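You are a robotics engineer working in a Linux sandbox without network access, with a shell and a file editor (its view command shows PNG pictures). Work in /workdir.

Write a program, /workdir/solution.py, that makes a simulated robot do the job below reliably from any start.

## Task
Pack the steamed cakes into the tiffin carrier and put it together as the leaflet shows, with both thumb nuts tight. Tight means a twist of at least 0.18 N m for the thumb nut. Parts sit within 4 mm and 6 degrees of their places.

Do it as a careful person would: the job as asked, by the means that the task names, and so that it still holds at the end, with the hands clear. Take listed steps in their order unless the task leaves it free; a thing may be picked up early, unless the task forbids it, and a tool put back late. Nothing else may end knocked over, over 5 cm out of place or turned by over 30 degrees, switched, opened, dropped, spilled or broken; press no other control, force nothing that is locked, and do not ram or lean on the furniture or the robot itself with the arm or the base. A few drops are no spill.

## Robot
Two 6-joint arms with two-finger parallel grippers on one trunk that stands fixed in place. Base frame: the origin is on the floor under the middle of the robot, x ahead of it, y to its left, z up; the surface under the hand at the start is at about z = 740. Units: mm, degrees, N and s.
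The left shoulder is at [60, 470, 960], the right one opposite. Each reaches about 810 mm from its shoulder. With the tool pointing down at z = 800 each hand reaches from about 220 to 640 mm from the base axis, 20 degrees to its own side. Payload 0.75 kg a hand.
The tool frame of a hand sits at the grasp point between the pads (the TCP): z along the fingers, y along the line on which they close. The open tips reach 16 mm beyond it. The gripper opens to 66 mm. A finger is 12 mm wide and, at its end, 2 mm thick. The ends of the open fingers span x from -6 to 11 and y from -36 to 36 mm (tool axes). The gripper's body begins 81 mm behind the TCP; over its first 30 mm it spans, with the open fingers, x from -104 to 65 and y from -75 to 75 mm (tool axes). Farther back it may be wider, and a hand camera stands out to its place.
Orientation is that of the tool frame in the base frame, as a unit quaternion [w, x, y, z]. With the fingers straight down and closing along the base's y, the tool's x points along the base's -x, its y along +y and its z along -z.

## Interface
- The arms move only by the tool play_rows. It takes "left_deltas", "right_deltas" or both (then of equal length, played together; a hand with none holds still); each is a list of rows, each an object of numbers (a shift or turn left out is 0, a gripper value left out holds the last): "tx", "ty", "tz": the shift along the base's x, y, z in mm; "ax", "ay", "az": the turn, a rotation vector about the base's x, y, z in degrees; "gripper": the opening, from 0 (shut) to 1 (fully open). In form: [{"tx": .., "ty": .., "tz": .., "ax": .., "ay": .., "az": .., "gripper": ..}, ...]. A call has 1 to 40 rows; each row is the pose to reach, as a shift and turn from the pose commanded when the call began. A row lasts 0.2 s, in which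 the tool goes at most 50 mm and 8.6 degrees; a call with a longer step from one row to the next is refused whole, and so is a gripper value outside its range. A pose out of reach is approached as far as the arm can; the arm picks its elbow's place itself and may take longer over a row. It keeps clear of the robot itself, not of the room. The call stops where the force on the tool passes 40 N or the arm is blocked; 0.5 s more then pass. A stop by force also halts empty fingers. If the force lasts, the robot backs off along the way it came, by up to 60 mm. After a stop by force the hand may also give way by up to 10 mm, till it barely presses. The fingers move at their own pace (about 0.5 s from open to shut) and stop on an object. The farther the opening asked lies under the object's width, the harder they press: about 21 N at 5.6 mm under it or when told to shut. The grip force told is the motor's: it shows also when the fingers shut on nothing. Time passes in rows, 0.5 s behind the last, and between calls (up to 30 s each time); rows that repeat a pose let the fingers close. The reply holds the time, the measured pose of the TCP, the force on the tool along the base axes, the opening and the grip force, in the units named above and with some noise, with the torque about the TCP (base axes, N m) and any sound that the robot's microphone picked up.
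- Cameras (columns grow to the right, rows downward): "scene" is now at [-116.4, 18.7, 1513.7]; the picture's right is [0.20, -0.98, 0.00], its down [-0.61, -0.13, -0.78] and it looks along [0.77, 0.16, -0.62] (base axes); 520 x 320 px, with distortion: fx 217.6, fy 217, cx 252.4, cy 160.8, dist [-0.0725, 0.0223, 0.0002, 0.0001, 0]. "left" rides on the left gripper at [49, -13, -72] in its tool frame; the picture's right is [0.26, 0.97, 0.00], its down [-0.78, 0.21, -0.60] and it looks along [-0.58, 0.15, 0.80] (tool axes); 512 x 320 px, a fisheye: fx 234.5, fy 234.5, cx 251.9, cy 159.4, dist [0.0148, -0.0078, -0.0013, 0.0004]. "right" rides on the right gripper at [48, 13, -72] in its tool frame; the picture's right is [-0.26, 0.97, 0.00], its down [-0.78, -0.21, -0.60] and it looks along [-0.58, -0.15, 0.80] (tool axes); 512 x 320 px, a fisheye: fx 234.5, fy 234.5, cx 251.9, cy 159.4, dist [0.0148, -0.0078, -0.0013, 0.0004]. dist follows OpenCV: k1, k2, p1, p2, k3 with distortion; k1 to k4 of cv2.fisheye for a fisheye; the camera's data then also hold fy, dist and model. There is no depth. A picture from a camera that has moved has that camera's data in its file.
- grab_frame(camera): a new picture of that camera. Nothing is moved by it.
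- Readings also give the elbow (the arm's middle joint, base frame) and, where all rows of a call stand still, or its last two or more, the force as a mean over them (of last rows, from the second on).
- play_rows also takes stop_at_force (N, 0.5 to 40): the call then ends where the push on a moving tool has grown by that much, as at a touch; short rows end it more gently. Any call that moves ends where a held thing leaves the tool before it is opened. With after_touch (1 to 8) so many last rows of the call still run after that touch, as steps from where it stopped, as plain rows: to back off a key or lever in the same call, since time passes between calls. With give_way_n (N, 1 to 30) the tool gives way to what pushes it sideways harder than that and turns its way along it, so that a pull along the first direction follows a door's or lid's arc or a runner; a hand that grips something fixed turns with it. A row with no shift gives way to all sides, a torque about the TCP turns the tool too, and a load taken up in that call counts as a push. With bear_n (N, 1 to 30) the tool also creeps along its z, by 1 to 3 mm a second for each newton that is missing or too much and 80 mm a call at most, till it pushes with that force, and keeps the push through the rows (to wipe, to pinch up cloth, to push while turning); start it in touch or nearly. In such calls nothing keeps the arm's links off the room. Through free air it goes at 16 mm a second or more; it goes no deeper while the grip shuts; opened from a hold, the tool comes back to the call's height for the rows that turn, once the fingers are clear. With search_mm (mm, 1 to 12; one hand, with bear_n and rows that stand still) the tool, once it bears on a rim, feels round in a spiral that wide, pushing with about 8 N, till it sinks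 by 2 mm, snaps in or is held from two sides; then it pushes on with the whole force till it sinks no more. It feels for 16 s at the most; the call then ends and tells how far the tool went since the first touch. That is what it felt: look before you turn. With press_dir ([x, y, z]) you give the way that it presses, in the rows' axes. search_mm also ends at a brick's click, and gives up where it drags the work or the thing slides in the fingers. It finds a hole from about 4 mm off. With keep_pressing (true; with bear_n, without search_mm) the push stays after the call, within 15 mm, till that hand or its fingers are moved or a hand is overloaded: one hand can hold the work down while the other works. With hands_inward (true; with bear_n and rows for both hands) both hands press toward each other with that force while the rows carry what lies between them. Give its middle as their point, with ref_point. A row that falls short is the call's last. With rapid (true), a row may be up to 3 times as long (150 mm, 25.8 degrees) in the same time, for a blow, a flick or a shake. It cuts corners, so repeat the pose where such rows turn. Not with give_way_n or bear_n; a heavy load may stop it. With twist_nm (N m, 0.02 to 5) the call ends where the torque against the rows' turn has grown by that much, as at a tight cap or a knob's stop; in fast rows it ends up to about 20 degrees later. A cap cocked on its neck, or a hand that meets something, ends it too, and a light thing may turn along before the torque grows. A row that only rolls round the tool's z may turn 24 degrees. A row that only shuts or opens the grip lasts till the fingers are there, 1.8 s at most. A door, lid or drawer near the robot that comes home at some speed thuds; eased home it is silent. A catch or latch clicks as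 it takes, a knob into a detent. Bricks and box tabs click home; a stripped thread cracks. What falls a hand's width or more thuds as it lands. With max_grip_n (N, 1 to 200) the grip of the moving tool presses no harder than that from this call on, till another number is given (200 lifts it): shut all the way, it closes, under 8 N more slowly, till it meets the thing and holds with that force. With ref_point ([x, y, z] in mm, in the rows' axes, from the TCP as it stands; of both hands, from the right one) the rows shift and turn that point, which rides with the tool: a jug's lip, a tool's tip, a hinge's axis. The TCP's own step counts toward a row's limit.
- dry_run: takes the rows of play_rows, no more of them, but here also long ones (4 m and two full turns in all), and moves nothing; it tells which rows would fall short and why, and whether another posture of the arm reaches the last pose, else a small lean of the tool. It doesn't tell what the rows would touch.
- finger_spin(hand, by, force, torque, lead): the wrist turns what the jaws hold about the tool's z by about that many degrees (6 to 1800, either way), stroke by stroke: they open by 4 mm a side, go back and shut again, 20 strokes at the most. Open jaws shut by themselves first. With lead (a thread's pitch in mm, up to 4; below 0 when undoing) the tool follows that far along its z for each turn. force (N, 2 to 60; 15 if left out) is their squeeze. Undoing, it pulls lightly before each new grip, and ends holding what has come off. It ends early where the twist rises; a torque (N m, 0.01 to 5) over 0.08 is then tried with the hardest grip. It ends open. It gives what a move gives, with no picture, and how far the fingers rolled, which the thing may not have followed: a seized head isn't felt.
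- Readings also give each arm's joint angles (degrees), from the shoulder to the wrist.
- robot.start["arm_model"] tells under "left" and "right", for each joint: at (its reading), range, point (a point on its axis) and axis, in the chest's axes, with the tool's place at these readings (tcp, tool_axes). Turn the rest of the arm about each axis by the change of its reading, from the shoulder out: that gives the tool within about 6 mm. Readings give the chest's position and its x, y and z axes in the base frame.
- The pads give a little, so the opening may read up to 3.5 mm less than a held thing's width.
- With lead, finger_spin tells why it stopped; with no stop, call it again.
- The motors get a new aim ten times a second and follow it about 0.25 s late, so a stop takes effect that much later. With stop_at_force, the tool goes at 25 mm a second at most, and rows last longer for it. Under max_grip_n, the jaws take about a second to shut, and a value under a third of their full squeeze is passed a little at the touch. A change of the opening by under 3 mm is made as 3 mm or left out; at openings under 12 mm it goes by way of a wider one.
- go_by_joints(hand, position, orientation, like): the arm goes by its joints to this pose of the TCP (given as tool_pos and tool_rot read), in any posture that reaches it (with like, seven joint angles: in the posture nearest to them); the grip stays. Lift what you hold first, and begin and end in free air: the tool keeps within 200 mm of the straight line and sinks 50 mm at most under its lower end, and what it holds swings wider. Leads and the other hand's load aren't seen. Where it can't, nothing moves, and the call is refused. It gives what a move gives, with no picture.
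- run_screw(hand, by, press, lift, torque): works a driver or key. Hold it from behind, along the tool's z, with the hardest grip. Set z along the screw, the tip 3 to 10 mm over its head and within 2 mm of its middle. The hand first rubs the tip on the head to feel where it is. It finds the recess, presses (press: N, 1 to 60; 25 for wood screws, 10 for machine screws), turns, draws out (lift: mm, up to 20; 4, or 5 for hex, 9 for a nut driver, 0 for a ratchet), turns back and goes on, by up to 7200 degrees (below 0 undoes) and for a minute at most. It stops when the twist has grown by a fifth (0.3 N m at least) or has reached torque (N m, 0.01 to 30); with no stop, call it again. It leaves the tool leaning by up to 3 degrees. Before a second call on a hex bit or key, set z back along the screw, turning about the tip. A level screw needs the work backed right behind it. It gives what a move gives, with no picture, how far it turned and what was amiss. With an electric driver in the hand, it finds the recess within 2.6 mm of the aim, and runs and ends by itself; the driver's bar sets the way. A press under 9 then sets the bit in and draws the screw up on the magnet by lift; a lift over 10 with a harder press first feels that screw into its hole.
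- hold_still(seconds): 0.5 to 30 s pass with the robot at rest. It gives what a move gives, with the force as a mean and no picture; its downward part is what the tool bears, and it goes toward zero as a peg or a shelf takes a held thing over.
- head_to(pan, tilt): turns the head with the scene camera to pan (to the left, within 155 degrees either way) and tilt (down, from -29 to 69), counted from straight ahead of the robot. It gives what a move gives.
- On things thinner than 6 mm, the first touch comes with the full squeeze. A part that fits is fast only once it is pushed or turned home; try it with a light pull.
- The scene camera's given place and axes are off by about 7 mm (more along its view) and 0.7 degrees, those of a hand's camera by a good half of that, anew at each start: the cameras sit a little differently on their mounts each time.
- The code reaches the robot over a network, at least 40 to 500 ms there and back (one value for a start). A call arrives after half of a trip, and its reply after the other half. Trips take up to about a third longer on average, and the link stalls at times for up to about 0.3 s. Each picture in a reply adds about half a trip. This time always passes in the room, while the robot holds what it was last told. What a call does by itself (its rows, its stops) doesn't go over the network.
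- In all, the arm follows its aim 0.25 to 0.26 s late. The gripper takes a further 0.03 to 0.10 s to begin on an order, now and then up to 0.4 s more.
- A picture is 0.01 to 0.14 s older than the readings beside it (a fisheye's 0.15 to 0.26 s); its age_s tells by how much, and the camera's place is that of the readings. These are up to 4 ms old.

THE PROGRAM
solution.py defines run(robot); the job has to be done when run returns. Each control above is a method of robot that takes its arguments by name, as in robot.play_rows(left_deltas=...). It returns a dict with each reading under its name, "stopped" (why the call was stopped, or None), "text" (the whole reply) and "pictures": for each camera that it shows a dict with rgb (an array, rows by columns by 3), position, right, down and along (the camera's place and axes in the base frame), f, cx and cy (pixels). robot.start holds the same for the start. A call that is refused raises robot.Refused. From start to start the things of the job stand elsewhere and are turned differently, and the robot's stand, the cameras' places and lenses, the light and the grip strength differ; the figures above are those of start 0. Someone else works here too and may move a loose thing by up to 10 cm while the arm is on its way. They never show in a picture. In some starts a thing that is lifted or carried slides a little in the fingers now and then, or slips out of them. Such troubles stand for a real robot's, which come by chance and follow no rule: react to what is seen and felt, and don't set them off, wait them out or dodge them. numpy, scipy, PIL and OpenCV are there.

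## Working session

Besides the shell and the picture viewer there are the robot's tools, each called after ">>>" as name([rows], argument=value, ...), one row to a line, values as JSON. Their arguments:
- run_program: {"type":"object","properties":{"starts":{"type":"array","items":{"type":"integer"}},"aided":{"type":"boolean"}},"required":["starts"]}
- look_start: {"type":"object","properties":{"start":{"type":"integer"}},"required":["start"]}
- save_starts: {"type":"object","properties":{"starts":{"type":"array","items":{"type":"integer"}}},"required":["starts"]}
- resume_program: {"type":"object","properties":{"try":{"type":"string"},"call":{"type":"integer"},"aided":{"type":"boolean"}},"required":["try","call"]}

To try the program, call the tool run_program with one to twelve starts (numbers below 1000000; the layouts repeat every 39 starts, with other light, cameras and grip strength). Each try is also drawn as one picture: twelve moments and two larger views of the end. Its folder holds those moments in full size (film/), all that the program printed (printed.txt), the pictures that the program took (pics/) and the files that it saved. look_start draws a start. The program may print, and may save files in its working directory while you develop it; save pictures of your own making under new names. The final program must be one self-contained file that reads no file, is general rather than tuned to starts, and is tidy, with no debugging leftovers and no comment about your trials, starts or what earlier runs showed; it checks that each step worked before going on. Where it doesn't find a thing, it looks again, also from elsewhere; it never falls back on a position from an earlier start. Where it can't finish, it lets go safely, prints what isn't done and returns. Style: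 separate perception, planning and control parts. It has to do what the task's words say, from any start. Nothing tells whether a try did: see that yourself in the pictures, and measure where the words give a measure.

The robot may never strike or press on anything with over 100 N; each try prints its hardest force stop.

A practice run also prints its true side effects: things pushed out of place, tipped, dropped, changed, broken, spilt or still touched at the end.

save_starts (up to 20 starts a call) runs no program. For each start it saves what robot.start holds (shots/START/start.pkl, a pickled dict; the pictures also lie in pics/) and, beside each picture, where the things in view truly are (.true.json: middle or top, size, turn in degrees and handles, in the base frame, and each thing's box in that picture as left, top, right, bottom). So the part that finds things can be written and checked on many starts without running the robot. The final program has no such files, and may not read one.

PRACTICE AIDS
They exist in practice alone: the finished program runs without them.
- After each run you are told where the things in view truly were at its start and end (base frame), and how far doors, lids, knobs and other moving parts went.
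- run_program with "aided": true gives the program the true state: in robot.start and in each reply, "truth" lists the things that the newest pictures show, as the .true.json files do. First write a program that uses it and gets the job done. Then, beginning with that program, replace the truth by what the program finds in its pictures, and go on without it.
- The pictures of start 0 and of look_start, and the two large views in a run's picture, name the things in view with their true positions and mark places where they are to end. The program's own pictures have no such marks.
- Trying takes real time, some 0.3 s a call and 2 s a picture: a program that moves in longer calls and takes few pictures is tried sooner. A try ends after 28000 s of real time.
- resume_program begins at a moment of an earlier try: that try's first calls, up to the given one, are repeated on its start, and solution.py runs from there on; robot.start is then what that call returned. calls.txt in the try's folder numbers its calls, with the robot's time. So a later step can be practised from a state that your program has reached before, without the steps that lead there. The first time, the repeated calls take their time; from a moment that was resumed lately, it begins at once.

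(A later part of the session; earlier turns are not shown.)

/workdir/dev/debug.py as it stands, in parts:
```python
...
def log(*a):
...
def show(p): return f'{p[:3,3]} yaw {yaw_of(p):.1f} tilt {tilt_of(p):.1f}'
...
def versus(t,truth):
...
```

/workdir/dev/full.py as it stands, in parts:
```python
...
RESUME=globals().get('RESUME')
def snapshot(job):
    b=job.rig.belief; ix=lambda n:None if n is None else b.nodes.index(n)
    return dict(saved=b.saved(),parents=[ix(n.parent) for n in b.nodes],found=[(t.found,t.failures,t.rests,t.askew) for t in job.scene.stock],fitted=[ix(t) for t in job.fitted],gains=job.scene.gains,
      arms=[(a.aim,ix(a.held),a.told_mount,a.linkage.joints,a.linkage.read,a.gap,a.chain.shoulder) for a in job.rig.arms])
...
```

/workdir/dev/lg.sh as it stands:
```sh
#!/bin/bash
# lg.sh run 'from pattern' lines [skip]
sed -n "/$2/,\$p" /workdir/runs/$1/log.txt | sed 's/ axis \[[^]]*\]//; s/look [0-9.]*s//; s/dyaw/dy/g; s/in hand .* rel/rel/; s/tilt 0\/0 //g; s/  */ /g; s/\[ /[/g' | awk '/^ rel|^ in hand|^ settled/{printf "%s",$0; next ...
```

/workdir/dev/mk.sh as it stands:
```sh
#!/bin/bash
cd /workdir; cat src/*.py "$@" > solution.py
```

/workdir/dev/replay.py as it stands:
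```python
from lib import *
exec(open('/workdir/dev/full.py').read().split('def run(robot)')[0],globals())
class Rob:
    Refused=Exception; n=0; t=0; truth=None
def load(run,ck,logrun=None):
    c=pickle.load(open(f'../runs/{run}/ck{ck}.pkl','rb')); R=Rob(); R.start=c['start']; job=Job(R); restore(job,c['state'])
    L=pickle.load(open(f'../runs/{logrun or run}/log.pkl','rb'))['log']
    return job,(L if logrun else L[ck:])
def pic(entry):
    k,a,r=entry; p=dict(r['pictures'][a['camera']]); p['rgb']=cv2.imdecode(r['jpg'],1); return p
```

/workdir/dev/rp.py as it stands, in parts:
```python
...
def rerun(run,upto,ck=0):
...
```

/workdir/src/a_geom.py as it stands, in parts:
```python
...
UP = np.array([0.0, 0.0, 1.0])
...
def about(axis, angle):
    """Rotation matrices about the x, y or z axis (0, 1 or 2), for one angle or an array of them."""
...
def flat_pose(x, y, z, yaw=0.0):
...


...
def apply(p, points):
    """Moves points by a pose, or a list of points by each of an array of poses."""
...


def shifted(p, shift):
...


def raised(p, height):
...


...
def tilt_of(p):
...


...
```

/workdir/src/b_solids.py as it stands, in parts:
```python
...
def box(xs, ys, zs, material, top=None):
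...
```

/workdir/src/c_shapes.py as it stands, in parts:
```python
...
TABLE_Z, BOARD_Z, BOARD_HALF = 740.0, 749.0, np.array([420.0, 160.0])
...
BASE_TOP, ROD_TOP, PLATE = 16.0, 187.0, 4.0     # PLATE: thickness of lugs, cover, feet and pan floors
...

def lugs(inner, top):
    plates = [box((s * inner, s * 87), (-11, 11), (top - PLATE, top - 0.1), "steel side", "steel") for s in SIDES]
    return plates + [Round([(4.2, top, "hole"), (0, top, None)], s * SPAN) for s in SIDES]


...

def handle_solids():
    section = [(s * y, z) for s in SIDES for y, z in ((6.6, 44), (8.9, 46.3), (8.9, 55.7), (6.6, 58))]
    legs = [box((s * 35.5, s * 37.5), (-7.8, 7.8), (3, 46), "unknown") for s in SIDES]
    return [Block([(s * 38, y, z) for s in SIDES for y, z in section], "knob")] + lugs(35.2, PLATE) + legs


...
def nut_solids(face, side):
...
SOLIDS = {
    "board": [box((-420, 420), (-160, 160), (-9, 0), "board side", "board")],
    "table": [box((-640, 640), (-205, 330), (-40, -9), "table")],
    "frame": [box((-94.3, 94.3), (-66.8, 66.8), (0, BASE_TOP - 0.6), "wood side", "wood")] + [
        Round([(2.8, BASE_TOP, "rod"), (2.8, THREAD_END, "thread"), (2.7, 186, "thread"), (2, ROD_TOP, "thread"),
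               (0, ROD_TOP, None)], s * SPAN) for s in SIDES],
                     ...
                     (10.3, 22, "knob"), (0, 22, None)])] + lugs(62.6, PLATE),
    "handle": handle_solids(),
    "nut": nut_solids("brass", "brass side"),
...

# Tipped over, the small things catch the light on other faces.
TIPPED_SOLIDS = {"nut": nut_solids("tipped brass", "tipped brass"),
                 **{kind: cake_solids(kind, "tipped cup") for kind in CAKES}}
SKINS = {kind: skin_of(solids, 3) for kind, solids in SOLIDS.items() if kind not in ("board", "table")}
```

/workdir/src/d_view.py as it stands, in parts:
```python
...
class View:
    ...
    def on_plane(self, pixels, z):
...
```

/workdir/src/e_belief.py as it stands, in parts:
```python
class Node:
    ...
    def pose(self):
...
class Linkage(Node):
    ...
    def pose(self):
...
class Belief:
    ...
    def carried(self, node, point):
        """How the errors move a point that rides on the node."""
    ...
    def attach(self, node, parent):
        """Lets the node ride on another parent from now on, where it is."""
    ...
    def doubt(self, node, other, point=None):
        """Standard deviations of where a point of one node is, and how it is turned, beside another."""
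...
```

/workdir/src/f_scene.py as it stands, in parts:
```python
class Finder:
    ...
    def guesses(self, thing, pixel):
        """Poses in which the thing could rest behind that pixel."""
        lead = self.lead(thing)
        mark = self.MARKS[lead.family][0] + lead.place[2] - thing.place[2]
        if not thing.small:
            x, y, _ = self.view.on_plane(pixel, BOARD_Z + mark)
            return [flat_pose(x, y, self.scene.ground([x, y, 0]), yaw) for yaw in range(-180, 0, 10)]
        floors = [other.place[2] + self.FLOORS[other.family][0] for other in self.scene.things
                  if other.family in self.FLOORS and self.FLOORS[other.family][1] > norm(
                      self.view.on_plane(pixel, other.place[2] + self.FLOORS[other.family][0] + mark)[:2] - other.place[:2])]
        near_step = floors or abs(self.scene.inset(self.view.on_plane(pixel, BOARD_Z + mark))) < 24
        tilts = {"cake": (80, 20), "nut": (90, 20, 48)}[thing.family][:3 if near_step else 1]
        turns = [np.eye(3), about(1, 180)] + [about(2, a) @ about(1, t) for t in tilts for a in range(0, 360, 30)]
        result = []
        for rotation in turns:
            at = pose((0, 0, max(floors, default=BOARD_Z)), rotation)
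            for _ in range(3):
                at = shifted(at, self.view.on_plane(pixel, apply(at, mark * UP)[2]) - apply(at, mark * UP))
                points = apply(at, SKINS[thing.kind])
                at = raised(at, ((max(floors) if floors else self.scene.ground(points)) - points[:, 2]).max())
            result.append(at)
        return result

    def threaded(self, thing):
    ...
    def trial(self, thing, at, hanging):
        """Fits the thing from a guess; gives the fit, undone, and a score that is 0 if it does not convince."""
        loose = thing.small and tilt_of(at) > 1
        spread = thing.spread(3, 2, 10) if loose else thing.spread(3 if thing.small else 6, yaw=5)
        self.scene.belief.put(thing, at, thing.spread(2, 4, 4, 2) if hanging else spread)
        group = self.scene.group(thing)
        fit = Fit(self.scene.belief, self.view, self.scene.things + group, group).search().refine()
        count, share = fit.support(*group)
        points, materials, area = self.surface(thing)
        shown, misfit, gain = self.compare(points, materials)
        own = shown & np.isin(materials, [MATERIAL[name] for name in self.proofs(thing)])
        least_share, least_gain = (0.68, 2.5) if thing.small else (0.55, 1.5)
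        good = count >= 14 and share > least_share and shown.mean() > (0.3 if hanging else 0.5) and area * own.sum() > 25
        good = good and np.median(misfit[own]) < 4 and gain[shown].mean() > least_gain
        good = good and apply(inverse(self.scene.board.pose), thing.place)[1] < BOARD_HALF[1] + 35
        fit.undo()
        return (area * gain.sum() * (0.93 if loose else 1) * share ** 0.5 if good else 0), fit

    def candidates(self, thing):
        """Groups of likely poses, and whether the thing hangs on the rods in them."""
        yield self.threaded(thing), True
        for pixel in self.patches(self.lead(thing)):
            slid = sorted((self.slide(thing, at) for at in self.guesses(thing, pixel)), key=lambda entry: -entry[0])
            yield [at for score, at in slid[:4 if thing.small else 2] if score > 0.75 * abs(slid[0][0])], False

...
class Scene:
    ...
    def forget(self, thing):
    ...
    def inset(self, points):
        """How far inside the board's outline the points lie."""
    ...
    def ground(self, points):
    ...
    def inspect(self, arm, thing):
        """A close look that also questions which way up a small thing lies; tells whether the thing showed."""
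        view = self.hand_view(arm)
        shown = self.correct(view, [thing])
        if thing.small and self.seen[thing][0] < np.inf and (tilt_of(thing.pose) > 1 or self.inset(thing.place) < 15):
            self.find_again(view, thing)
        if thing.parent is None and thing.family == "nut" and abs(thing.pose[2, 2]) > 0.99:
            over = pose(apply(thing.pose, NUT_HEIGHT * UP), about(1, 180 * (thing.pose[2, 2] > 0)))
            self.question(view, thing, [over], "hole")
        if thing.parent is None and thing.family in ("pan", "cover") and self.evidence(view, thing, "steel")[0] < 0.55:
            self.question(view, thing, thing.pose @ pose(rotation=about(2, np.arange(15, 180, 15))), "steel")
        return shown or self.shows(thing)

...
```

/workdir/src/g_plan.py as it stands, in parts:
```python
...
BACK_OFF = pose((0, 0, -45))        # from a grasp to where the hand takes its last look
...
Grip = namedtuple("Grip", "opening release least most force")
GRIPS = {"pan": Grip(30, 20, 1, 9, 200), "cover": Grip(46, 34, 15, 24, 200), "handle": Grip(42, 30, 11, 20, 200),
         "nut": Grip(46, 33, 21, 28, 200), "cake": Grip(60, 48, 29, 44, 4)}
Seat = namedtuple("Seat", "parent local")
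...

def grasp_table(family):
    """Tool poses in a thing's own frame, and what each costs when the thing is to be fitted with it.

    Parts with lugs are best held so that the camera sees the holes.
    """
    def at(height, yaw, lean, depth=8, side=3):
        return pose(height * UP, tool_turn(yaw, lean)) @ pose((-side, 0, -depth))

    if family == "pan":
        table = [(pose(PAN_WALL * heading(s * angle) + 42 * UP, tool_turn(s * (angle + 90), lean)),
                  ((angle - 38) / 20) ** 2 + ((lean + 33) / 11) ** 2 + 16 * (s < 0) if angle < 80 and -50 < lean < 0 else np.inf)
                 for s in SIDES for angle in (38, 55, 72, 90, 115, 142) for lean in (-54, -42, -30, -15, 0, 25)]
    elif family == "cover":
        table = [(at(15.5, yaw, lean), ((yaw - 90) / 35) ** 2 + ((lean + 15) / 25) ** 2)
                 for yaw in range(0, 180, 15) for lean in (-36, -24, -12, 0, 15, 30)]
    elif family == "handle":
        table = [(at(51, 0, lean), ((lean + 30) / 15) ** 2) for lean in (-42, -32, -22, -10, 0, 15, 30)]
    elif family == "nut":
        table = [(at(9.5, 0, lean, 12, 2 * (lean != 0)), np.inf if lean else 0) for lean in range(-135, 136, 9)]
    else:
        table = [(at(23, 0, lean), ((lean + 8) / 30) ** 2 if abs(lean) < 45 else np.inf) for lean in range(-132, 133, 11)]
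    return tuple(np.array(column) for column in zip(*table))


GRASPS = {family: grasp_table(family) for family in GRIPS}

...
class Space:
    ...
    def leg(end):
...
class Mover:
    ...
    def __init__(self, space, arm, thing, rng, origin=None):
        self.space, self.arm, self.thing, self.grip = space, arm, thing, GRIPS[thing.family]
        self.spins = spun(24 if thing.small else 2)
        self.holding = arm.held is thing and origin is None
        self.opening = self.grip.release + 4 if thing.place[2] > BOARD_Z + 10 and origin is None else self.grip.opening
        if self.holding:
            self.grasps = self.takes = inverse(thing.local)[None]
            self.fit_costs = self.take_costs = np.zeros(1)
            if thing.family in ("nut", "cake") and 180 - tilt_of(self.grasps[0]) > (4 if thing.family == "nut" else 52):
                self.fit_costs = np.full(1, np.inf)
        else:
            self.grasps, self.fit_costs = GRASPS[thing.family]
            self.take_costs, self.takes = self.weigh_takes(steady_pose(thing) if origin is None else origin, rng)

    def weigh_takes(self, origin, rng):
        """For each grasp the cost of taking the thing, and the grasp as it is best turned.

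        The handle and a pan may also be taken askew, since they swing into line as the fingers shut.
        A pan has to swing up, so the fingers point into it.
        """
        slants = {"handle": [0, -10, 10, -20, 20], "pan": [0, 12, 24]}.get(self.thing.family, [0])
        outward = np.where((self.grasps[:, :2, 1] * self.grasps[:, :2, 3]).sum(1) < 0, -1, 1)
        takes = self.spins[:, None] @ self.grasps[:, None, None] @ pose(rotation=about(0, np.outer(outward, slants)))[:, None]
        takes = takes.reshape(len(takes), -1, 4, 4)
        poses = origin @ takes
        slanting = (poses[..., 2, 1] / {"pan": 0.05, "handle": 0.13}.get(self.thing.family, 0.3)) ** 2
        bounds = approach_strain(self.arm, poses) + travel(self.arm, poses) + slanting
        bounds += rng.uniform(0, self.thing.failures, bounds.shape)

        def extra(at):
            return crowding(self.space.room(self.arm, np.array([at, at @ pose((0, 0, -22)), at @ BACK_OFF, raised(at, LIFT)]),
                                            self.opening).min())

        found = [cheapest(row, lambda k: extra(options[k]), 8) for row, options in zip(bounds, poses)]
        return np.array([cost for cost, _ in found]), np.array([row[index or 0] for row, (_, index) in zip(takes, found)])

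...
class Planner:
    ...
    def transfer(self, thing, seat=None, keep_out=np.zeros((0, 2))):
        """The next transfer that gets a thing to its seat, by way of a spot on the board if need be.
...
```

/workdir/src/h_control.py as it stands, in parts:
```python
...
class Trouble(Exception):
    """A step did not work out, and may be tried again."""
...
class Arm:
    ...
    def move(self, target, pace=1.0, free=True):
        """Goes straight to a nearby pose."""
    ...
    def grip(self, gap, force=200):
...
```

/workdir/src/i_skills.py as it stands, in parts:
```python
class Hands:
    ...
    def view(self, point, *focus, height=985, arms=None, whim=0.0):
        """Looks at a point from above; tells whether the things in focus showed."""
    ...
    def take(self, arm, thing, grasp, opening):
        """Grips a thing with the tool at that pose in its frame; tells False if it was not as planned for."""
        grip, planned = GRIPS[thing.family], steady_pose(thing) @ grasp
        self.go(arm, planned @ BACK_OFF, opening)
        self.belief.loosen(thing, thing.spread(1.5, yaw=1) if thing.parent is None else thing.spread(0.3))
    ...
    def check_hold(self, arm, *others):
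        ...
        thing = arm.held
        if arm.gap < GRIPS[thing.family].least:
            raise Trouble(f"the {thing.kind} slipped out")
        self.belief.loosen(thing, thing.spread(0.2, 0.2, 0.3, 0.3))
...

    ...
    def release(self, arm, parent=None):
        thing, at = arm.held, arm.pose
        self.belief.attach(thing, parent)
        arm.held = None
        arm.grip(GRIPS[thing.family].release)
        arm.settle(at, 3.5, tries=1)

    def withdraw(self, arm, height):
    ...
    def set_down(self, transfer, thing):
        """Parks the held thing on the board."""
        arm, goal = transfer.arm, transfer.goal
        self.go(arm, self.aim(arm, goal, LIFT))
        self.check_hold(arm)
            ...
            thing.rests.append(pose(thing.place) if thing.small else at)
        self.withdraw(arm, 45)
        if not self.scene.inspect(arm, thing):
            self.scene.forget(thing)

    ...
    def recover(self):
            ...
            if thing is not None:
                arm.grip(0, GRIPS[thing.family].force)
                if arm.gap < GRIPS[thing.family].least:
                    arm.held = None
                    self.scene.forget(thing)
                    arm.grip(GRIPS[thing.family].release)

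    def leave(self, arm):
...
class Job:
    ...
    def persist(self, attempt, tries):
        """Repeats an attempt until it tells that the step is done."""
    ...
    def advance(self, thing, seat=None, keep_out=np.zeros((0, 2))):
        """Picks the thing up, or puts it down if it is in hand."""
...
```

```bash
cd /workdir; cat src/d_view.py src/e_belief.py; cat dev/t26.py dev/rs.sh
```

```text
# ======================================================================================
# Perception: pictures, and fitting the shapes to them
# ======================================================================================

MEAN_COLOUR = np.array([entry[:3] for entry in COLOURS.values()], float)
COLOUR_SPREAD = [entry[3] for entry in COLOURS.values()]
MISFIT = 9.0
BOARD_OUTWARDS = {MATERIAL[name] for name in ("board", "board side", "table")}      # numbered in this order


def camera_pose(picture):
    """Where the robot reads its camera to be; z runs along the view."""
    axes = np.column_stack([picture[name] for name in ("right", "down", "along")])
    return pose(picture["position"], Rotation.from_matrix(axes).as_matrix())


class View:
    """One picture with its lens, and the estimated pose of the camera that took it."""

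    def __init__(self, picture, camera):
        self.raw = np.asarray(picture["rgb"], np.float32)
        self.image = self.raw
        self.focal = np.array([picture["f"], picture.get("fy", picture["f"])])
        self.middle = np.array([picture["cx"], picture["cy"]])
        self.fisheye = picture.get("model") == "fisheye"
        dist = np.r_[picture.get("dist", []), np.zeros(5)]
        self.dist = dist[:4] if self.fisheye else dist[[0, 1, 4]]
        self.camera = camera
        self.grid = np.dstack(np.meshgrid(*map(np.arange, self.raw.shape[1::-1])))
        self.free = np.ones(self.raw.shape[:2], bool)
        self.misfits = {}

    @property
    def pose(self):
        return self.camera.pose

    def warmth(self):
        """How much redder than blue each pixel is; this tells the wooden table from the board in any light."""
        smooth = cv2.GaussianBlur(self.raw, (0, 0), 1)
        return (smooth[..., 0] - smooth[..., 2]) / (smooth.sum(2) + 30)

    def bent(self, x):
        return x * (1 + sum(k * x ** (2 * i + 2) for i, k in enumerate(self.dist)))

    def project_local(self, points):
        side = np.maximum(np.hypot(points[..., 0], points[..., 1]), 1e-9)
        angle = np.minimum(np.arctan2(side, points[..., 2]), 1.45 if self.fisheye else 1.15)
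        radius = self.bent(angle if self.fisheye else np.tan(angle))
        return points[..., :2] * (radius / side)[..., None] * self.focal + self.middle

    def project(self, points):
        return self.project_local(apply(inverse(self.pose), points))

    def rays(self, pixels):
        """Directions in the base frame."""
        flat = (np.asarray(pixels, float) - self.middle) / self.focal
        radius = np.maximum(norm(flat, axis=-1), 1e-9)
        x = radius.copy()
        for _ in range(8):
            x += radius - self.bent(x)
        angle = x if self.fisheye else np.arctan(x)
        local = np.concatenate([flat * (np.sin(angle) / radius)[..., None], np.cos(angle)[..., None]], -1)
        return local @ self.pose[:3, :3].T

    def on_plane(self, pixels, z):
        rays = self.rays(pixels)
        return self.pose[:3, 3] + rays * ((z - self.pose[2, 3]) / np.minimum(rays[..., 2:], -1e-3))

    def inside(self, pixels, margin=2):
        size = np.array(self.raw.shape[1::-1])
        ok = ((pixels >= margin) & (pixels <= size - 1 - margin)).all(-1)
        return ok & (norm(pixels - self.middle, axis=-1) < 250 - margin) if self.fisheye else ok

    def shows(self, pixels, margin=2):
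        """Whether the pixels lie in the picture and clear of the robot."""
        ok = self.inside(pixels, margin)
        index = np.where(ok[..., None], np.rint(pixels), 0).astype(int)
        return ok & self.free[index[..., 1], index[..., 0]]

    def sample(self, pixels, image=None):
        image = self.image if image is None else image
        flat = pixels.reshape(-1, 2).astype(np.float32)
        padded = np.vstack([flat, np.zeros((256 - len(flat) % 256, 2), np.float32)]).reshape(-1, 256, 2)
        values = cv2.remap(image, padded, None, cv2.INTER_LINEAR, borderMode=cv2.BORDER_REPLICATE)
        return values.reshape((-1,) + image.shape[2:])[:len(flat)].reshape(pixels.shape[:-1] + image.shape[2:])

    def misfit(self, material):
        """How badly the colour of each pixel suits a material, from 0 to MISFIT."""
        if material not in self.misfits:
            colour, spread = MEAN_COLOUR[material], COLOUR_SPREAD[material]
            along = np.maximum(self.image @ np.float32(unit(colour)), 1)
            off = np.maximum((self.image ** 2).sum(2) - along ** 2, 0)
            value = off / (((0.04 + 0.08 * spread) * along) ** 2 + 16) + (np.log(along / norm(colour)) / (spread + 0.15)) ** 2
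            self.misfits[material] = np.minimum(value, 3 if material == MATERIAL["unknown"] else MISFIT)
        return self.misfits[material]

    def misfit_at(self, pixels, materials):
        """The same for an array of pixels, with one material for each entry along its last axis."""
        result = np.zeros(pixels.shape[:-1])
        for material in np.unique(materials):
            result[..., materials == material] = self.sample(pixels[..., materials == material, :], self.misfit(material))
        return result

    def hide(self, outlines, margin):
        """Marks the pixels behind some convex bodies, each given by points on it."""
        covered = np.zeros(self.free.shape, np.uint8)
        for points in outlines:
            local = apply(inverse(self.pose), points)
            if (local[:, 2] > 0).sum() > 2:
                pixels = np.rint(self.project_local(local[local[:, 2] > 0])).astype(np.int32)
                cv2.fillConvexPoly(covered, cv2.convexHull(pixels), 1)
        self.free &= cv2.dilate(covered, np.ones((2 * margin + 1,) * 2, np.uint8)) == 0


def cast(things, eye, rays):
    """Per ray: the distance to the first thing, that thing's index and the material."""
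    depth = np.full(len(rays), np.inf)
    owner = np.full(len(rays), -1)
    material = np.full(len(rays), MATERIAL["unknown"])
    for index, thing in enumerate(things):
        at = thing.pose
        local_eye, local_rays = apply(inverse(at), eye), rays @ at[:3, :3]
        for solid in thing.solids:
            to_centre = solid.centre - local_eye
            grazing = to_centre @ to_centre - solid.reach ** 2
            near = np.flatnonzero(local_rays @ to_centre > (np.sqrt(grazing) if grazing > 0 else -np.inf))
            if len(near):
                distance, hit = solid.cast(local_eye, local_rays[near])
                first = distance < depth[near]
                near = near[first]
                depth[near], owner[near], material[near] = distance[first], index, hit[first]
    return depth, owner, material


def visible_edges(view, things, chosen, spacing=3.0):
    """Edge points of the chosen things that should show, with the materials on both sides."""
    eye = view.pose[:3, 3]
    parts = []
    for thing in chosen:
        index, at = things.index(thing), thing.pose
        edges = [solid.edges(apply(inverse(at), eye)) for solid in thing.solids]
        piece = np.repeat(np.arange(len(edges)), [len(points) for points, _ in edges])
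        local, steps = (np.vstack(part) for part in zip(*edges))
        pixels = view.project(apply(at, local))
        tangent = view.project(apply(at, local + steps)) - pixels
        travelled = np.cumsum(np.minimum(norm(tangent, axis=1), spacing)) // spacing
        keep = np.flatnonzero((np.diff(travelled, prepend=-1) > 0) & view.shows(pixels, 4))
        parts.append((np.full(len(keep), index), 20 * index + piece[keep], local[keep], pixels[keep],
                      unit(tangent[keep] @ [[0, 1], [-1, 0]]), norm(apply(at, local[keep]) - eye, axis=1)))
    owner, piece, local, pixels, normal, distance = (np.concatenate(part) for part in zip(*parts))
    probes = pixels + np.array([-0.9, 0.9, -3.2, 3.2])[:, None, None] * normal
    depth, hit, material = (a.reshape(4, -1) for a in cast(things, eye, view.rays(probes.reshape(-1, 2))))
    depth, mine, slack = depth[:2] - distance, hit[:2] == owner, 3 + 0.035 * distance
    keep = (mine & (np.abs(depth) < 3 * slack)).any(0) & (material[0] != material[1])
    keep &= (depth.max(0) > -0.4 * slack) & (mine | (depth > -0.3 * slack)).all(0) & (depth.min(0) > -3 * slack)
    shades = np.einsum("knc,nc->kn", MEAN_COLOUR[material], CONTRAST[material[0], material[1]])
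    keep &= np.maximum(shades[0] - shades[2], shades[3] - shades[1]) <= 0.7 * (shades[1] - shades[0])
    return dict(owner=owner[keep], piece=piece[keep], local=local[keep], pixels=pixels[keep], normal=normal[keep],
                material=material[:2].T[keep])


def match_edges(view, edges, reach):
    """Finds each edge along its normal; gives the offsets and how clear the finds are."""
    offsets = np.arange(-reach - 2, reach + 2.1, 0.5)
    normal = edges["normal"]
    tangent = normal @ [[0, 1], [-1, 0]]
    line = edges["pixels"][:, None] + offsets[:, None] * normal[:, None]
    profile = sum(view.sample(line + k * tangent[:, None]) for k in (-1, 0, 1)) / 3
    step = (profile[:, 6:] + profile[:, 5:-1] + profile[:, 4:-2] - profile[:, 2:-4] - profile[:, 1:-5] - profile[:, :-6]) / 3
    offsets, line = offsets[3:-3], line[:, 3:-3]
    first, second = edges["material"].T
    expected = CONTRAST[first, second]
    signed = np.einsum("nlc,nc->nl", step, expected)
    strength = np.where(expected.any(1)[:, None], signed, norm(step, axis=2)) * view.shows(line, 3)
    inner = strength[:, 1:-1]
    peak = (inner >= strength[:, :-2]) & (inner > strength[:, 2:]) & (inner > 5)
    score = np.where(peak, np.sqrt(np.abs(inner)) * np.exp(-0.5 * (offsets[1:-1] / (0.7 * reach)) ** 2), 0)
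    rows, best = np.arange(len(score)), score.argmax(1) + 1
    before, at, after = (strength[rows, best + k] for k in (-1, 0, 1))
    fine = 0.25 * (before - after) / np.minimum(before - 2 * at + after, -1e-6)
    return offsets[best] + np.clip(fine, -0.5, 0.5), np.where(score.max(1) > 0, np.clip(at / 30, 0, 1), 0)


def contrast_table():
    """For each pair of materials, the colour direction that tells them apart best."""
    scatter = [np.outer(colour, colour) * spread ** 2 + np.eye(3) * 14 ** 2 for *colour, spread in COLOURS.values()]
    table = np.zeros((len(scatter), len(scatter), 3))
    for i, j in itertools.permutations(range(len(scatter)), 2):
        if MATERIAL["unknown"] not in (i, j) or MATERIAL["robot"] in (i, j):
            both = scatter[i] + scatter[j]
            table[i, j] = unit(np.linalg.solve(0.25 * both + np.eye(3) * 15 ** 2, MEAN_COLOUR[j] - MEAN_COLOUR[i]))
    return table


CONTRAST = contrast_table()


def edge_maps(view, edges, reach):
    """For each edge point, a map of how much the picture around it looks like that edge."""
    smooth = cv2.GaussianBlur(view.image, (0, 0), 0.8)
    slopes = np.dstack([cv2.Sobel(smooth, cv2.CV_32F, 1, 0), cv2.Sobel(smooth, cv2.CV_32F, 0, 1)]) / 8
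    slopes /= norm(slopes, axis=2, keepdims=True) + 4
    seen = view.shows(view.grid)
    padded = np.pad(slopes * seen[..., None], ((reach, reach), (reach, reach), (0, 0)))
    hidden = np.pad(~seen, reach, constant_values=True)
    warmth, maps = np.pad(view.warmth, reach + 5, mode="edge"), []
    for (u, v), normal, pair in zip(np.rint(edges["pixels"]).astype(int), edges["normal"], edges["material"]):
        window = np.s_[v:v + 2 * reach + 1, u:u + 2 * reach + 1]
        across = padded[window][..., :3] * np.float32(normal[0]) + padded[window][..., 3:] * np.float32(normal[1])
        expected = CONTRAST[tuple(pair)].astype(np.float32)
        likeness = np.maximum(across @ expected, 0) ** 2 if expected.any() else 0.6 * (across ** 2).sum(2)
        if set(pair) <= BOARD_OUTWARDS:
            du, dv = np.rint(5 * normal * np.sign(pair[1] - pair[0])).astype(int)
            inside, outside = (warmth[5 + s * dv:, 5 + s * du:][window] for s in SIDES)
            likeness = likeness * np.clip((outside - inside) / 0.06, 0, 1)
        maps.append(np.where(hidden[window], 0.12, likeness))
    return np.array(maps, np.float32)


class Node:
    """Something whose pose is estimated: it rides on a parent, or stands in the room if that is None."""

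    solids = ()

    def __init__(self, local, parent=None):
        self.local, self.parent, self.slot = local, parent, None

    @property
    def pose(self):
        return self.local if self.parent is None else self.parent.pose @ self.local

    @property
    def place(self):
        return self.pose[:3, 3]

    def nudged(self, local, step):
        return moved(local, step)

    def effect(self):
        """How a small step of the node, in its parent's axes, moves it in the room."""
        return np.eye(6) if self.parent is None else np.kron(np.eye(2), self.parent.pose[:3, :3])

    def rides_on(self, other):
        """Whether this is the other node, or moves with it."""
        return self is other or self.parent is not None and self.parent.rides_on(other)


class Thing(Node):
    """The board, the table, a cake or a part of the carrier."""

    def __init__(self, kind):
        super().__init__(np.eye(4))
        self.kind, self.family, self.found = kind, kind.split()[-1], False
        self.small = kind in TIPPED_SOLIDS
        self.failures, self.rests = 0, []   # how often a move of it went wrong, and where it was parked upright
        self.askew = False                  # it may sit crooked in the fingers, and is to be gripped anew

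    @property
    def solids(self):
        return (TIPPED_SOLIDS if self.small and tilt_of(self.pose) > 38 else SOLIDS)[self.kind]

    def spread(self, across, up=0.0, tilt=0.0, yaw=0.0):
        """Steps for Belief.loosen; a round thing gets none about its own axis."""
        steps = np.diag(np.array([across, across, up, tilt, tilt, tilt if self.small else yaw], float))
        if self.small:
            steps[3:, 3:] -= tilt * np.outer(self.local[:3, 2], self.local[:3, 2])
        return steps


class Linkage(Node):
    """An arm's tool, known from the readings and the estimated errors of the six joint angles."""

    def __init__(self, chain):
        super().__init__(np.zeros(6))
        self.chain, self.joints, self.read = chain, None, None
        self.known = None, None, None

    @property
    def pose(self):
        if self.known[0] is not self.local or self.known[1] is not self.read:
            change = self.chain.tool(self.joints + self.local) @ inverse(self.chain.tool(self.joints))
            self.known = self.local, self.read, change @ self.read
        return self.known[2]

    def nudged(self, local, step):
        return local + step

    def effect(self):
        return self.chain.jacobian(self.joints + self.local)


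class Belief:
    """The nodes and the joint covariance of their errors, six numbers each: a Kalman filter."""

    def __init__(self):
        self.nodes = []
        self.covariance = np.zeros((0, 0))

    def add(self, node, spread):
        self.covariance = np.pad(self.covariance, (0, 6))
        node.slot = slice(6 * len(self.nodes), 6 * len(self.nodes) + 6)
        self.nodes.append(node)
        self.loosen(node, spread)
        return node

    def loosen(self, node, spread):
        """Adds doubt: six standard deviations of the node's own step, or a matrix of such steps."""
        modes = np.diag(spread) if np.ndim(spread) == 1 else spread
        self.covariance[node.slot, node.slot] += modes @ modes.T

    def fade(self, node, share):
        """Keeps only a share of what the node's error has in common with its past."""
        self.covariance[node.slot] *= share
        self.covariance[:, node.slot] *= share

    def relax(self, node, home, spread, share):
        """Lets a node that wanders about a home pose keep only a share of its offset."""
        node.local = moved(home, share * step_between(home, node.local))
        self.fade(node, share)
        self.loosen(node, spread * np.sqrt(1 - share ** 2))

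    def put(self, node, local, spread, parent=None):
        """Starts afresh on a node's pose."""
        node.local, node.parent = local, parent
        self.fade(node, 0)
        self.loosen(node, spread)

    def slope(self, node):
        """How the errors of all nodes move this one in the room."""
        result = np.zeros((6, len(self.covariance))) if node.parent is None else self.carried(node.parent, node.place)
        result[:, node.slot] = node.effect()
        return result

    def carried(self, node, point):
        """How the errors move a point that rides on the node."""
        return carry_matrix(point - node.place) @ self.slope(node)

    def attach(self, node, parent):
        """Lets the node ride on another parent from now on, where it is."""
        at, slope = node.pose, self.slope(node)
        node.parent = parent
        node.local = at if parent is None else inverse(parent.pose) @ at
        change = np.eye(len(self.covariance))
        change[node.slot] = node.effect().T @ (slope if parent is None else slope - self.carried(parent, at[:3, 3]))
        self.covariance = change @ self.covariance @ change.T

    def doubt(self, node, other, point=None):
        """Standard deviations of where a point of one node is, and how it is turned, beside another."""
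        point = node.place if point is None else point
        slope = self.carried(node, point) - self.carried(other, point)
        return np.sqrt(np.abs(np.diag(slope @ self.covariance @ slope.T)))

    def saved(self):
        return [node.local for node in self.nodes], self.covariance.copy()

    def restore(self, saved, steps=None):
        self.covariance = saved[1].copy()
        for node, local in zip(self.nodes, saved[0]):
            node.local = local if steps is None else node.nudged(local, steps[node.slot])


class Fit:
    """Corrects the belief by one picture, matching the edges of the chosen things.

    The other things only hide what lies behind them.
    """

    EDGES_PER_PIECE = 60    # the errors along one solid's edges do not average out beyond so many

    def __init__(self, belief, view, things, chosen):
        self.belief, self.view, self.things, self.chosen = belief, view, list(things), list(chosen)
        self.before = belief.saved()
        self.modes = root_of(belief.covariance)
        self.x = np.zeros(self.modes.shape[1])
        self.spread = np.eye(len(self.x))
        self.edges, self.good = None, None

    def set(self, x):
        self.x = x
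        self.belief.restore(self.before, self.modes @ x)

    def slopes(self, edges):
        """How each mode of the belief moves each edge point in the picture."""
        result = np.zeros((len(edges["owner"]), 2, len(self.x)))
        camera = self.view.camera
        for index in np.unique(edges["owner"]):
            thing, mine = self.things[index], edges["owner"] == index
            points = apply(thing.pose, edges["local"][mine])
            gains = (self.view.project(points[:, None] + 0.01 * np.eye(3)) - edges["pixels"][mine, None]) * 100
            gains = gains.transpose(0, 2, 1)
            gains = np.dstack([gains, np.radians(np.cross((points - thing.place)[:, None], gains))])
            result[mine] = gains @ ((self.belief.slope(thing) - self.belief.carried(camera, thing.place)) @ self.modes)
        return result

    def search(self, particles=800):
        """Looks for the best match anywhere within the belief's doubt."""
        edges = visible_edges(self.view, self.things, self.chosen)
        if len(edges["owner"]) < 8:
            return self
        edges = {key: value[::len(value) // 300 + 1] for key, value in edges.items()}
        slopes = self.slopes(edges)
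        reach = int(min(2.5 * np.percentile(norm(slopes, axis=2), 80), 45))
        if reach < 3:
            return self
        count, reach = len(slopes), max(reach, 6)
        stiffness, axes = np.linalg.eigh(np.einsum("nik,nil->kl", slopes, slopes) / count)
        main = np.flatnonzero(stiffness > min(0.5, stiffness[-1] / 2))[-9:]
        stiffness, axes = stiffness[main], axes[:, main]
        slopes = (slopes @ axes).reshape(2 * count, -1)
        maps, rng = edge_maps(self.view, edges, reach), np.random.default_rng(0)
        crowd = np.vstack([np.zeros(len(main)), 1.2 * rng.normal(size=(3 * particles, len(main)))])
        for blur in [b for b in (7, 5, 4, 3, 2, 1.5, 1, 0.7) if b <= 0.4 * reach]:
            size = 2 * int(0.6 * blur) + 1
            stack = cv2.dilate(maps.reshape(-1, maps.shape[2]), np.ones((size, size), np.uint8))
            stack = cv2.GaussianBlur(stack, (0, 0), 0.5 * blur).reshape(maps.shape)
            stride = 1 / np.sqrt(stiffness / (0.5 * blur) ** 2 + 6)
            for _ in range(3):
                at = np.clip(np.rint(slopes @ crowd.T).astype(int) + reach, 0, 2 * reach)
                score = stack[np.arange(count)[:, None], at[1::2], at[::2]].mean(0)
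                best = crowd[np.argsort(0.002 * ((crowd + self.x @ axes) ** 2).sum(1) - score)[:particles // 16]]
                crowd = np.repeat(best, 15, 0)
                crowd = np.vstack([best, crowd + stride * rng.normal(size=crowd.shape)])
        self.set(self.x + axes @ crowd[0])
        return self

    def refine(self, reaches=(4, 3, 2, 2)):
        """Pulls the edges onto the picture's, paying less and less heed to strays."""
        for reach in reaches:
            edges = visible_edges(self.view, self.things, self.chosen)
            offset, clearness = match_edges(self.view, edges, reach)
            slopes = np.einsum("ni,nik->nk", edges["normal"], self.slopes(edges))
            share = 1 / (1 + np.bincount(edges["piece"])[edges["piece"]] / self.EDGES_PER_PIECE)
            step = np.zeros(len(self.x))
            for scale in (0.6 * reach, 0.4 * reach, 0.3 * reach):
                weight = 2 * share * clearness / (1 + ((offset - slopes @ step) / scale) ** 2) ** 2
                self.spread = np.linalg.inv(slopes.T * weight @ slopes + np.eye(len(step)))
                step = self.spread @ (slopes.T @ (weight * offset) - self.x)
            self.set(self.x + step)
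            self.edges, self.good = edges, (clearness > 0.25) & (np.abs(offset - slopes @ step) < 1.3)
        return self

    def support(self, *things):
        """How many edge points of these things should show, and which share of them was found."""
        mine = np.isin(self.edges["owner"], [self.things.index(thing) for thing in things])
        return mine.sum(), self.good[mine].sum() / max(mine.sum(), 1)

    def keep(self):
        self.set(self.x)
        self.belief.covariance = self.modes @ self.spread @ self.modes.T

    def undo(self):
        self.belief.restore(self.before)
from rp import *
import replay as _r; _r.LOUD=True; _r.DRAW=False; import lib as _l; _l.LOUD=True; _l.DRAW=False
job,R=rerun(sys.argv[1],int(sys.argv[2]),int(sys.argv[3]))
#!/bin/bash
# rs.sh run_dir call [experiment.py] : builds a solution that resumes from a checkpoint
cd /workdir; python3 -c "
import base64,zlib
print('RESUME='+repr(base64.b64encode(zlib.compress(open('runs/$1/ck$2.pkl','rb').read()))))" > /tmp/resume.py
dev/mk.sh dev/debug.py /tmp/resume.py dev/full.py $3
```

```bash
cd /workdir; python3 - <<'EOF'
import re
def sub(path, pairs):
    s=open(path).read()
    for a,b in pairs:
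        assert s.count(a)==1,(path,a,s.count(a))
        s=s.replace(a,b)
    open(path,'w').write(s)

sub('src/c_shapes.py',[
('''def lugs(inner, top):
    plates = [box((s * inner, s * 87), (-11, 11), (top - PLATE, top - 0.1), "steel side", "steel") for s in SIDES]
''','''def lugs(inner, top, materials=("steel side", "steel")):
    plates = [box((s * inner, s * 87), (-11, 11), (top - PLATE, top - 0.1), *materials) for s in SIDES]
'''),
('def handle_solids():','def handle_solids(*steel):'),
('+ lugs(35.2, PLATE) + legs','+ lugs(35.2, PLATE, steel) + legs'),
('"handle": handle_solids(),','"handle": handle_solids("steel side", "steel"),'),
('''# Tipped over, the small things catch the light on other faces.
TIPPED_SOLIDS = {"nut": nut_solids("tipped brass", "tipped brass"),
''','''# Tipped over, things catch the light on other faces.
TIPPED_SOLIDS = {"nut": nut_solids("tipped brass", "tipped brass"), "handle": handle_solids("unknown"),
'''),
])
sub('src/e_belief.py',[
('self.small = kind in TIPPED_SOLIDS','self.small = self.family in ("cake", "nut")'),
('''        return (TIPPED_SOLIDS if self.small and tilt_of(self.pose) > 38 else SOLIDS)[self.kind]
''','''        return (TIPPED_SOLIDS if self.kind in TIPPED_SOLIDS and tilt_of(self.pose) > 38 else SOLIDS)[self.kind]

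    @property
    def hold(self):
        """The name of the grip for it; a handle that lies on its side is stood up by a leg."""
        sideways = tilt_of(self.local) > 45 if self.parent is None else abs(self.local[1, 0]) > 0.7
        return "leg" if self.family == "handle" and sideways else self.family
'''),
('''    def doubt(self, node, other, point=None):
        """Standard deviations of where a point of one node is, and how it is turned, beside another."""
        point = node.place if point is None else point
        slope = self.carried(node, point) - self.carried(other, point)
        return np.sqrt(np.abs(np.diag(slope @ self.covariance @ slope.T)))

''',''),
])
sub('src/f_scene.py',[
('''            x, y, _ = self.view.on_plane(pixel, BOARD_Z + mark)
            return [flat_pose(x, y, self.scene.ground([x, y, 0]), yaw) for yaw in range(-180, 0, 10)]
''','''            x, y, _ = self.view.on_plane(pixel, BOARD_Z + mark)
            standing = [flat_pose(x, y, self.scene.ground([x, y, 0]), yaw) for yaw in range(-180, 0, 10)]
            lying = about(2, np.arange(0, 360, 10)) @ about(0, 92.5) if thing.family == "handle" else ()
            return standing + [self.rested(thing, rotation, pixel, mark) for rotation in lying]
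'''),
('''        result = []
        for rotation in turns:
            at = pose((0, 0, max(floors, default=BOARD_Z)), rotation)
            for _ in range(3):
                at = shifted(at, self.view.on_plane(pixel, apply(at, mark * UP)[2]) - apply(at, mark * UP))
                points = apply(at, SKINS[thing.kind])
                at = raised(at, ((max(floors) if floors else self.scene.ground(points)) - points[:, 2]).max())
            result.append(at)
        return result
''','''        return [self.rested(thing, rotation, pixel, mark, max(floors, default=None)) for rotation in turns]

    def rested(self, thing, rotation, pixel, mark, floor=None):
        """The thing so turned, resting on a floor or the ground, with the mark on its axis behind the pixel."""
        at = pose((0, 0, floor or BOARD_Z), rotation)
        for _ in range(3):
            at = shifted(at, self.view.on_plane(pixel, apply(at, mark * UP)[2]) - apply(at, mark * UP))
            points = apply(at, SKINS[thing.kind])
            at = raised(at, ((floor or self.scene.ground(points)) - points[:, 2]).max())
        return at
'''),
('''        loose = thing.small and tilt_of(at) > 1
        spread = thing.spread(3, 2, 10) if loose''','''        loose = tilt_of(at) > 1 and not hanging
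        spread = thing.spread(3, 2, 10, 10) if loose'''),
('slid[:4 if thing.small else 2]','slid[:4 if thing.kind in TIPPED_SOLIDS else 2]'),
('''        if thing.small and self.seen[thing][0] < np.inf and (tilt_of(thing.pose) > 1 or self.inset(thing.place) < 15):
''','''        doubtful = thing.hold == "leg" or thing.small and (tilt_of(thing.pose) > 1 or self.inset(thing.place) < 15)
        if doubtful and self.seen[thing][0] < np.inf:
'''),
])
sub('src/g_plan.py',[
('''"nut": Grip(46, 33, 21, 28, 200), "cake": Grip(60, 48, 29, 44, 4)}''','''"leg": Grip(20, 16, 0.6, 6, 200), "nut": Grip(46, 33, 21, 28, 200), "cake": Grip(60, 48, 29, 44, 4)}'''),
('def grasp_table(family):','def grasp_table(hold):'),
('    if family == "pan":\n        table','    if hold == "pan":\n        table'),
('elif family == "cover":','elif hold == "cover":'),
('''elif family == "handle":''','''elif hold == "leg":
        table = [(shifted(at(16, yaw, s * lean, 11, 3.4), (36.5, 0, 0)), np.inf)
                 for yaw in (90, 270) for s in SIDES for lean in (38, 46, 54)]
    elif hold == "handle":'''),
('elif family == "nut":','elif hold == "nut":'),
('GRASPS = {family: grasp_table(family) for family in GRIPS}','GRASPS = {hold: grasp_table(hold) for hold in GRIPS}'),
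('''        self.space, self.arm, self.thing, self.grip = space, arm, thing, GRIPS[thing.family]
''','''        self.hold = thing.hold if origin is None else thing.family
        self.space, self.arm, self.thing, self.grip = space, arm, thing, GRIPS[self.hold]
'''),
('''            if thing.family in ("nut", "cake") and 180 - tilt_of(self.grasps[0]) > (4 if thing.family == "nut" else 52):
''','''            if 180 - tilt_of(self.grasps[0]) > {"nut": 4, "cake": 52, "leg": 0}.get(self.hold, 180):
'''),
('self.grasps, self.fit_costs = GRASPS[thing.family]','self.grasps, self.fit_costs = GRASPS[self.hold]'),
('"pan": [0, 12, 24]}.get(self.thing.family, [0])','"pan": [0, 12, 24]}.get(self.hold, [0])'),
('"handle": 0.13}.get(self.thing.family, 0.3)','"handle": 0.13}.get(self.hold, 0.3)'),
])
sub('src/i_skills.py',[
('grip, planned = GRIPS[thing.family], steady_pose','grip, planned = GRIPS[thing.hold], steady_pose'),
('''        if arm.gap < GRIPS[thing.family].least:
            raise Trouble(f"the {thing.kind} slipped out")''','''        if arm.gap < GRIPS[thing.hold].least:
            raise Trouble(f"the {thing.kind} slipped out")'''),
('''        thing, at = arm.held, arm.pose
        self.belief.attach(thing, parent)
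        arm.held = None
        arm.grip(GRIPS[thing.family].release)
''','''        thing, at, grip = arm.held, arm.pose, GRIPS[arm.held.hold]
        self.belief.attach(thing, parent)
        arm.held = None
        arm.grip(grip.release)
'''),
('''        arm, goal = transfer.arm, transfer.goal
''','''        arm, goal, hooked = transfer.arm, transfer.goal, thing.hold == "leg"
'''),
('''        self.withdraw(arm, 45)
        if not self.scene.inspect(arm, thing):''','''        arm.move(arm.pose @ BACK_OFF if hooked else raised(arm.pose, 45), 0.5)
        if not self.scene.inspect(arm, thing):'''),
('''                arm.grip(0, GRIPS[thing.family].force)
                if arm.gap < GRIPS[thing.family].least:
                    arm.held = None
                    self.scene.forget(thing)
                    arm.grip(GRIPS[thing.family].release)
''','''                grip = GRIPS[thing.hold]
                arm.grip(0, grip.force)
                if arm.gap < grip.least:
                    arm.held = None
                    self.scene.forget(thing)
                    arm.grip(grip.release)
'''),
])
EOF
grep -n "GRIPS\[" src/*.py; cat dev/lib.py dev/rp.py | head -60; dev/lg.sh 025_start142 'put the handle' 50
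```

```text
src/g_plan.py:241:        self.space, self.arm, self.thing, self.grip = space, arm, thing, GRIPS[self.hold]
src/g_plan.py:435:        _, index = cheapest(bounds, lambda g: crowding(beside.room(arm, poses[g], GRIPS["pan"].release).min())
src/i_skills.py:58:        grip, planned = GRIPS[thing.hold], steady_pose(thing) @ grasp
src/i_skills.py:101:        if arm.gap < GRIPS[thing.hold].least:
src/i_skills.py:115:        thing, at, grip = arm.held, arm.pose, GRIPS[arm.held.hold]
src/i_skills.py:216:        if not self.take(arm, pan, grasp, GRIPS["pan"].opening):
src/i_skills.py:248:                grip = GRIPS[thing.hold]
src/i_skills.py:276:        self.nut, self.seat, self.grip = nut, seat, GRIPS["nut"]
import sys,pickle,json,glob,os
for f in sorted(glob.glob('/workdir/src/*.py'))+['/workdir/dev/debug.py']: exec(compile(open(f).read(),f,'exec'),globals())
def layout(s):
    return sum([json.load(open(f'/workdir/shots/{s}/pics/000_{c}.true.json'))['things'] for c in('scene','left','right')],[])
class Still:
    Refused=Exception
    def __init__(s,n): s.start=pickle.load(open(f'/workdir/shots/{n}/start.pkl','rb')); s.start['truth']=layout(n)
def sheet(ims,cols,name='/workdir/v/a.png'):
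    ims=list(ims)
    while len(ims)%cols: ims.append(ims[0]*0)
    cv2.imwrite(name,np.vstack([np.hstack(ims[i:i+cols]) for i in range(0,len(ims),cols)]))
from replay import *
class Stop(BaseException): pass
class Again:
    class Refused(Exception): pass
    def __init__(s,run,upto,n=0):
        d=pickle.load(open(f'/workdir/runs/{run}/log.pkl','rb')); s.start=d['start']; s.L=d['log']; s.n=n; s.upto=upto; s.t=0; s.truth=s.start.get('truth'); s.reply={}
    def __getattr__(s,k):
        if k.startswith('__'): raise AttributeError(k)
        def g(**a):
            if s.n>=s.upto: s.asked=(k,a); raise Stop
            kk,aa,r=s.L[s.n]
            if kk!=k: print('DIVERGED at',s.n+1,k,kk); raise Stop
            s.n+=1; s.truth=r.get('truth') or s.truth; s.t=r.get('time_s',s.t); r=dict(r)
            if k=='grab_frame': r['pictures']={a['camera']:pic(s.L[s.n-1])}
            else: s.reply=r
            return r
        return g
def rerun(run,upto,ck=0):
    R=Again(run,upto,ck); job=Job(R); first=0
    if ck:
        c=pickle.load(open(f'/workdir/runs/{run}/ck{ck}.pkl','rb')); restore(job,c['state']); first=c['step']
    try:
        for i,(w,f) in enumerate(job.steps()):
            if i>=first: log('==',w); f()
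    except Stop: pass
    return job,R
PRINT Stopped: a handle is nowhere to be seen. Not done: bring the frame within reach; put a green cake in the green pan; put a green cake in the green pan; put the yellow pan on the frame; put a brown cake in the yellow pan; put 
PRINT robot 217s real 412s cpu 32s calls 109 han/l:7
```

```bash
cd /workdir; sed -i 's/loose = tilt_of(at) > 1 and not hanging/loose = tilt_of(at) > 1/' src/f_scene.py; dev/lg.sh 025_start142 'bring the frame' 30 | cut -c1-200; cd dev; python3 t26.py 025_start142 60 31 2>&1 | cut -c1-220
```

```text
== bring the frame within reach [31] t=65
 SITE [575. 429.5 749. ] yaw -89.2 tilt 0.0 move [-30. 240. -0.] reach [515.2 529.2] blockers ['pink pan'] (1.5s)
 PLAN none pink pan
 SITE [470. 219.5 749. ] yaw -89.2 tilt 0.0 move [-135. 30. -0.] reach [444.6 525. ] blockers ['handle', 'nut', 'nut'] (1.5s)
 PLAN handle [491.3 188.5 749. ] yaw -89.1 tilt 0.0 left pick -> park [626.1 430.3 749. ] yaw 120.0 tilt 0.0 cost 6.4 lean 10>10 (0.1s)
 PLAN handle [491.3 188.5 749. ] yaw -89.1 tilt 0.0 left pick -> park [626.1 430.3 749. ] yaw 120.0 tilt 0.0 cost 6.4 lean 10>10 (0.1s)
 [34] t=76 handle 275 0.70 true[4 3 0] dy -0; BAD [('pink cake', 16, 0.38)] settled [0.2 0.5 1.1 0.1 0.1 0. ]
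 TAKE handle True gap 17.0
 [38] t=82 handle 149 0.61 true[5 2 2] tilt 1/1 dy 0;  in hand [-7.2 0.8 57.5] gap 17.0
 PLAN handle [492.1 187.5 778.5] yaw -88.8 tilt 0.7 left held -> park [584.9 489.6 749. ] yaw -30.0 tilt 0.0 cost 6.6 lean 10>10 (0.1s)
 [39] stopped: stopped in row 5 (left hand): the held thing left the tool; the commanded pose is now the measured one
PRINT Trying again: the left arm was stopped: stopped in row 5 (left hand): the held thing left the tool; the commanded pose is now the measured one.
 [43] t=89 
 [45] t=92 
 [47] t=95 
 [49] t=99 
 [51] t=103 
 [53] t=106 
 [55] t=110 
 [57] t=114 
 [59] t=118 
 [61] t=122 
 [63] t=124 
 [65] t=127 
 [67] t=130 
 [69] t=133 
 [71] t=135 
 [73] t=139 
 [75] t=145 
 [77] t=150 
== bring the frame within reach
  SITE [575.  429.5 749. ] yaw -89.2 tilt 0.0 move [-30. 240.  -0.] reach [515.2 529.2] blockers ['pink pan'] (1.2s)
  PLAN none pink pan
  SITE [470.  219.5 749. ] yaw -89.2 tilt 0.0 move [-135.   30.   -0.] reach [444.6 525. ] blockers ['handle', 'nut', 'nut'] (1.1s)
  PLAN handle [491.3 188.5 749. ] yaw -89.1 tilt 0.0 left pick -> park [626.1 430.4 749. ] yaw 120.0 tilt 0.0 cost 6.4 lean 10>10 (0.1s)
  PLAN handle [491.3 188.5 749. ] yaw -89.1 tilt 0.0 left pick -> park [626.1 430.4 749. ] yaw 120.0 tilt 0.0 cost 6.4 lean 10>10 (0.1s)
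  [34] t=76 look 0.9s handle 267 0.92 true[4 3 0] tilt 0/0 dyaw -0; BAD [('pink cake', 16, 0.38)]
   settled [-0.1  0.5  1.   0.1  0.  -0. ]
   TAKE handle True gap 17.0
  [38] t=82 look 0.5s handle 141 0.70 true[5 2 2] tilt 1/1 dyaw 0; 
     in hand [-7.1  0.8 57.4] axis [  9.7  -0.9 -56.5] gap 17.0
  PLAN handle [492.  187.5 778.6] yaw -88.7 tilt 1.0 left held -> park [585.  489.5 749. ] yaw -30.0 tilt 0.0 cost 6.6 lean 10>10 (0.1s)
Trying again: the left arm was stopped: stopped in row 5 (left hand): the held thing left the tool; the commanded pose is now the measured one.
  [43] t=89 look 0.7s 
  [45] t=92 look 1.1s 
     FOUND handle [495.5 181.1 761.9] yaw -89.9 tilt 90.0 true[ 6 -1 -4] tilt 90/77 dyaw 0
  SITE [470.  219.3 749. ] yaw -89.1 tilt 0.0 move [-135.   30.   -0.] reach [444.6 525.2] blockers ['handle', 'nut', 'nut'] (1.4s)
  PLAN handle [495.5 181.1 761.9] yaw -89.9 tilt 90.0 left pick -> park [626.  430.1 749. ] yaw -60.0 tilt 0.0 cost 17.1 lean 44>46 (0.3s)
  PLAN handle [495.5 181.1 761.9] yaw -89.9 tilt 90.0 left pick -> park [626.  430.1 749. ] yaw -60.0 tilt 0.0 cost 17.3 lean 44>46 (0.3s)
  [47] t=95 look 0.4s handle 189 0.74 true[ 8 -1 -4] tilt 91/77 dyaw -0; 
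DIVERGED at 49 play_rows grab_frame
```

```bash
cd /workdir; cat > dev/mkck.py <<'EOF'
from rp import *
import re
src=open('/workdir/dev/full.py').read(); exec(src[src.index('def snapshot'):src.index('def restore')])
run_,upto,ck=sys.argv[1],int(sys.argv[2]),int(sys.argv[3])
job,R=rerun(run_,upto,ck)
c=pickle.load(open(f'/workdir/runs/{run_}/ck{ck}.pkl','rb'))
c['n']=upto; c['state']=snapshot(job)
pickle.dump(c,open(f'/workdir/runs/{run_}/ck{upto}.pkl','wb')); print(R.asked[0],[t.kind for t in job.scene.missing])
EOF
cd dev; python3 mkck.py 025_start142 43 31 | tail -3; cat > x8.py <<'EOF'
def experiment(job,R):
    h=next(t for t in job.scene.stock if t.kind=='handle')
    def attempt():
        if h.parent is None and h.hold=='handle': return True
        job.advance(h); return False
    job.persist(attempt,10)
    log('DONE',show(h.pose),versus(h,R.truth))
EOF
cd ..; dev/rs.sh 025_start142 43 dev/x8.py; ls runs | tail -5; head -3 runs/028*/calls.txt | cut -c1-200
```

```text
Trying again: the left arm was stopped: stopped in row 5 (left hand): the held thing left the tool; the commanded pose is now the measured one.
play_rows ['handle']
025_start151
025_start154
026_start0
027_start154
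028_start136
1 11.2 s play_rows
2 11.3 s grab_frame
3 16.4 s play_rows
```

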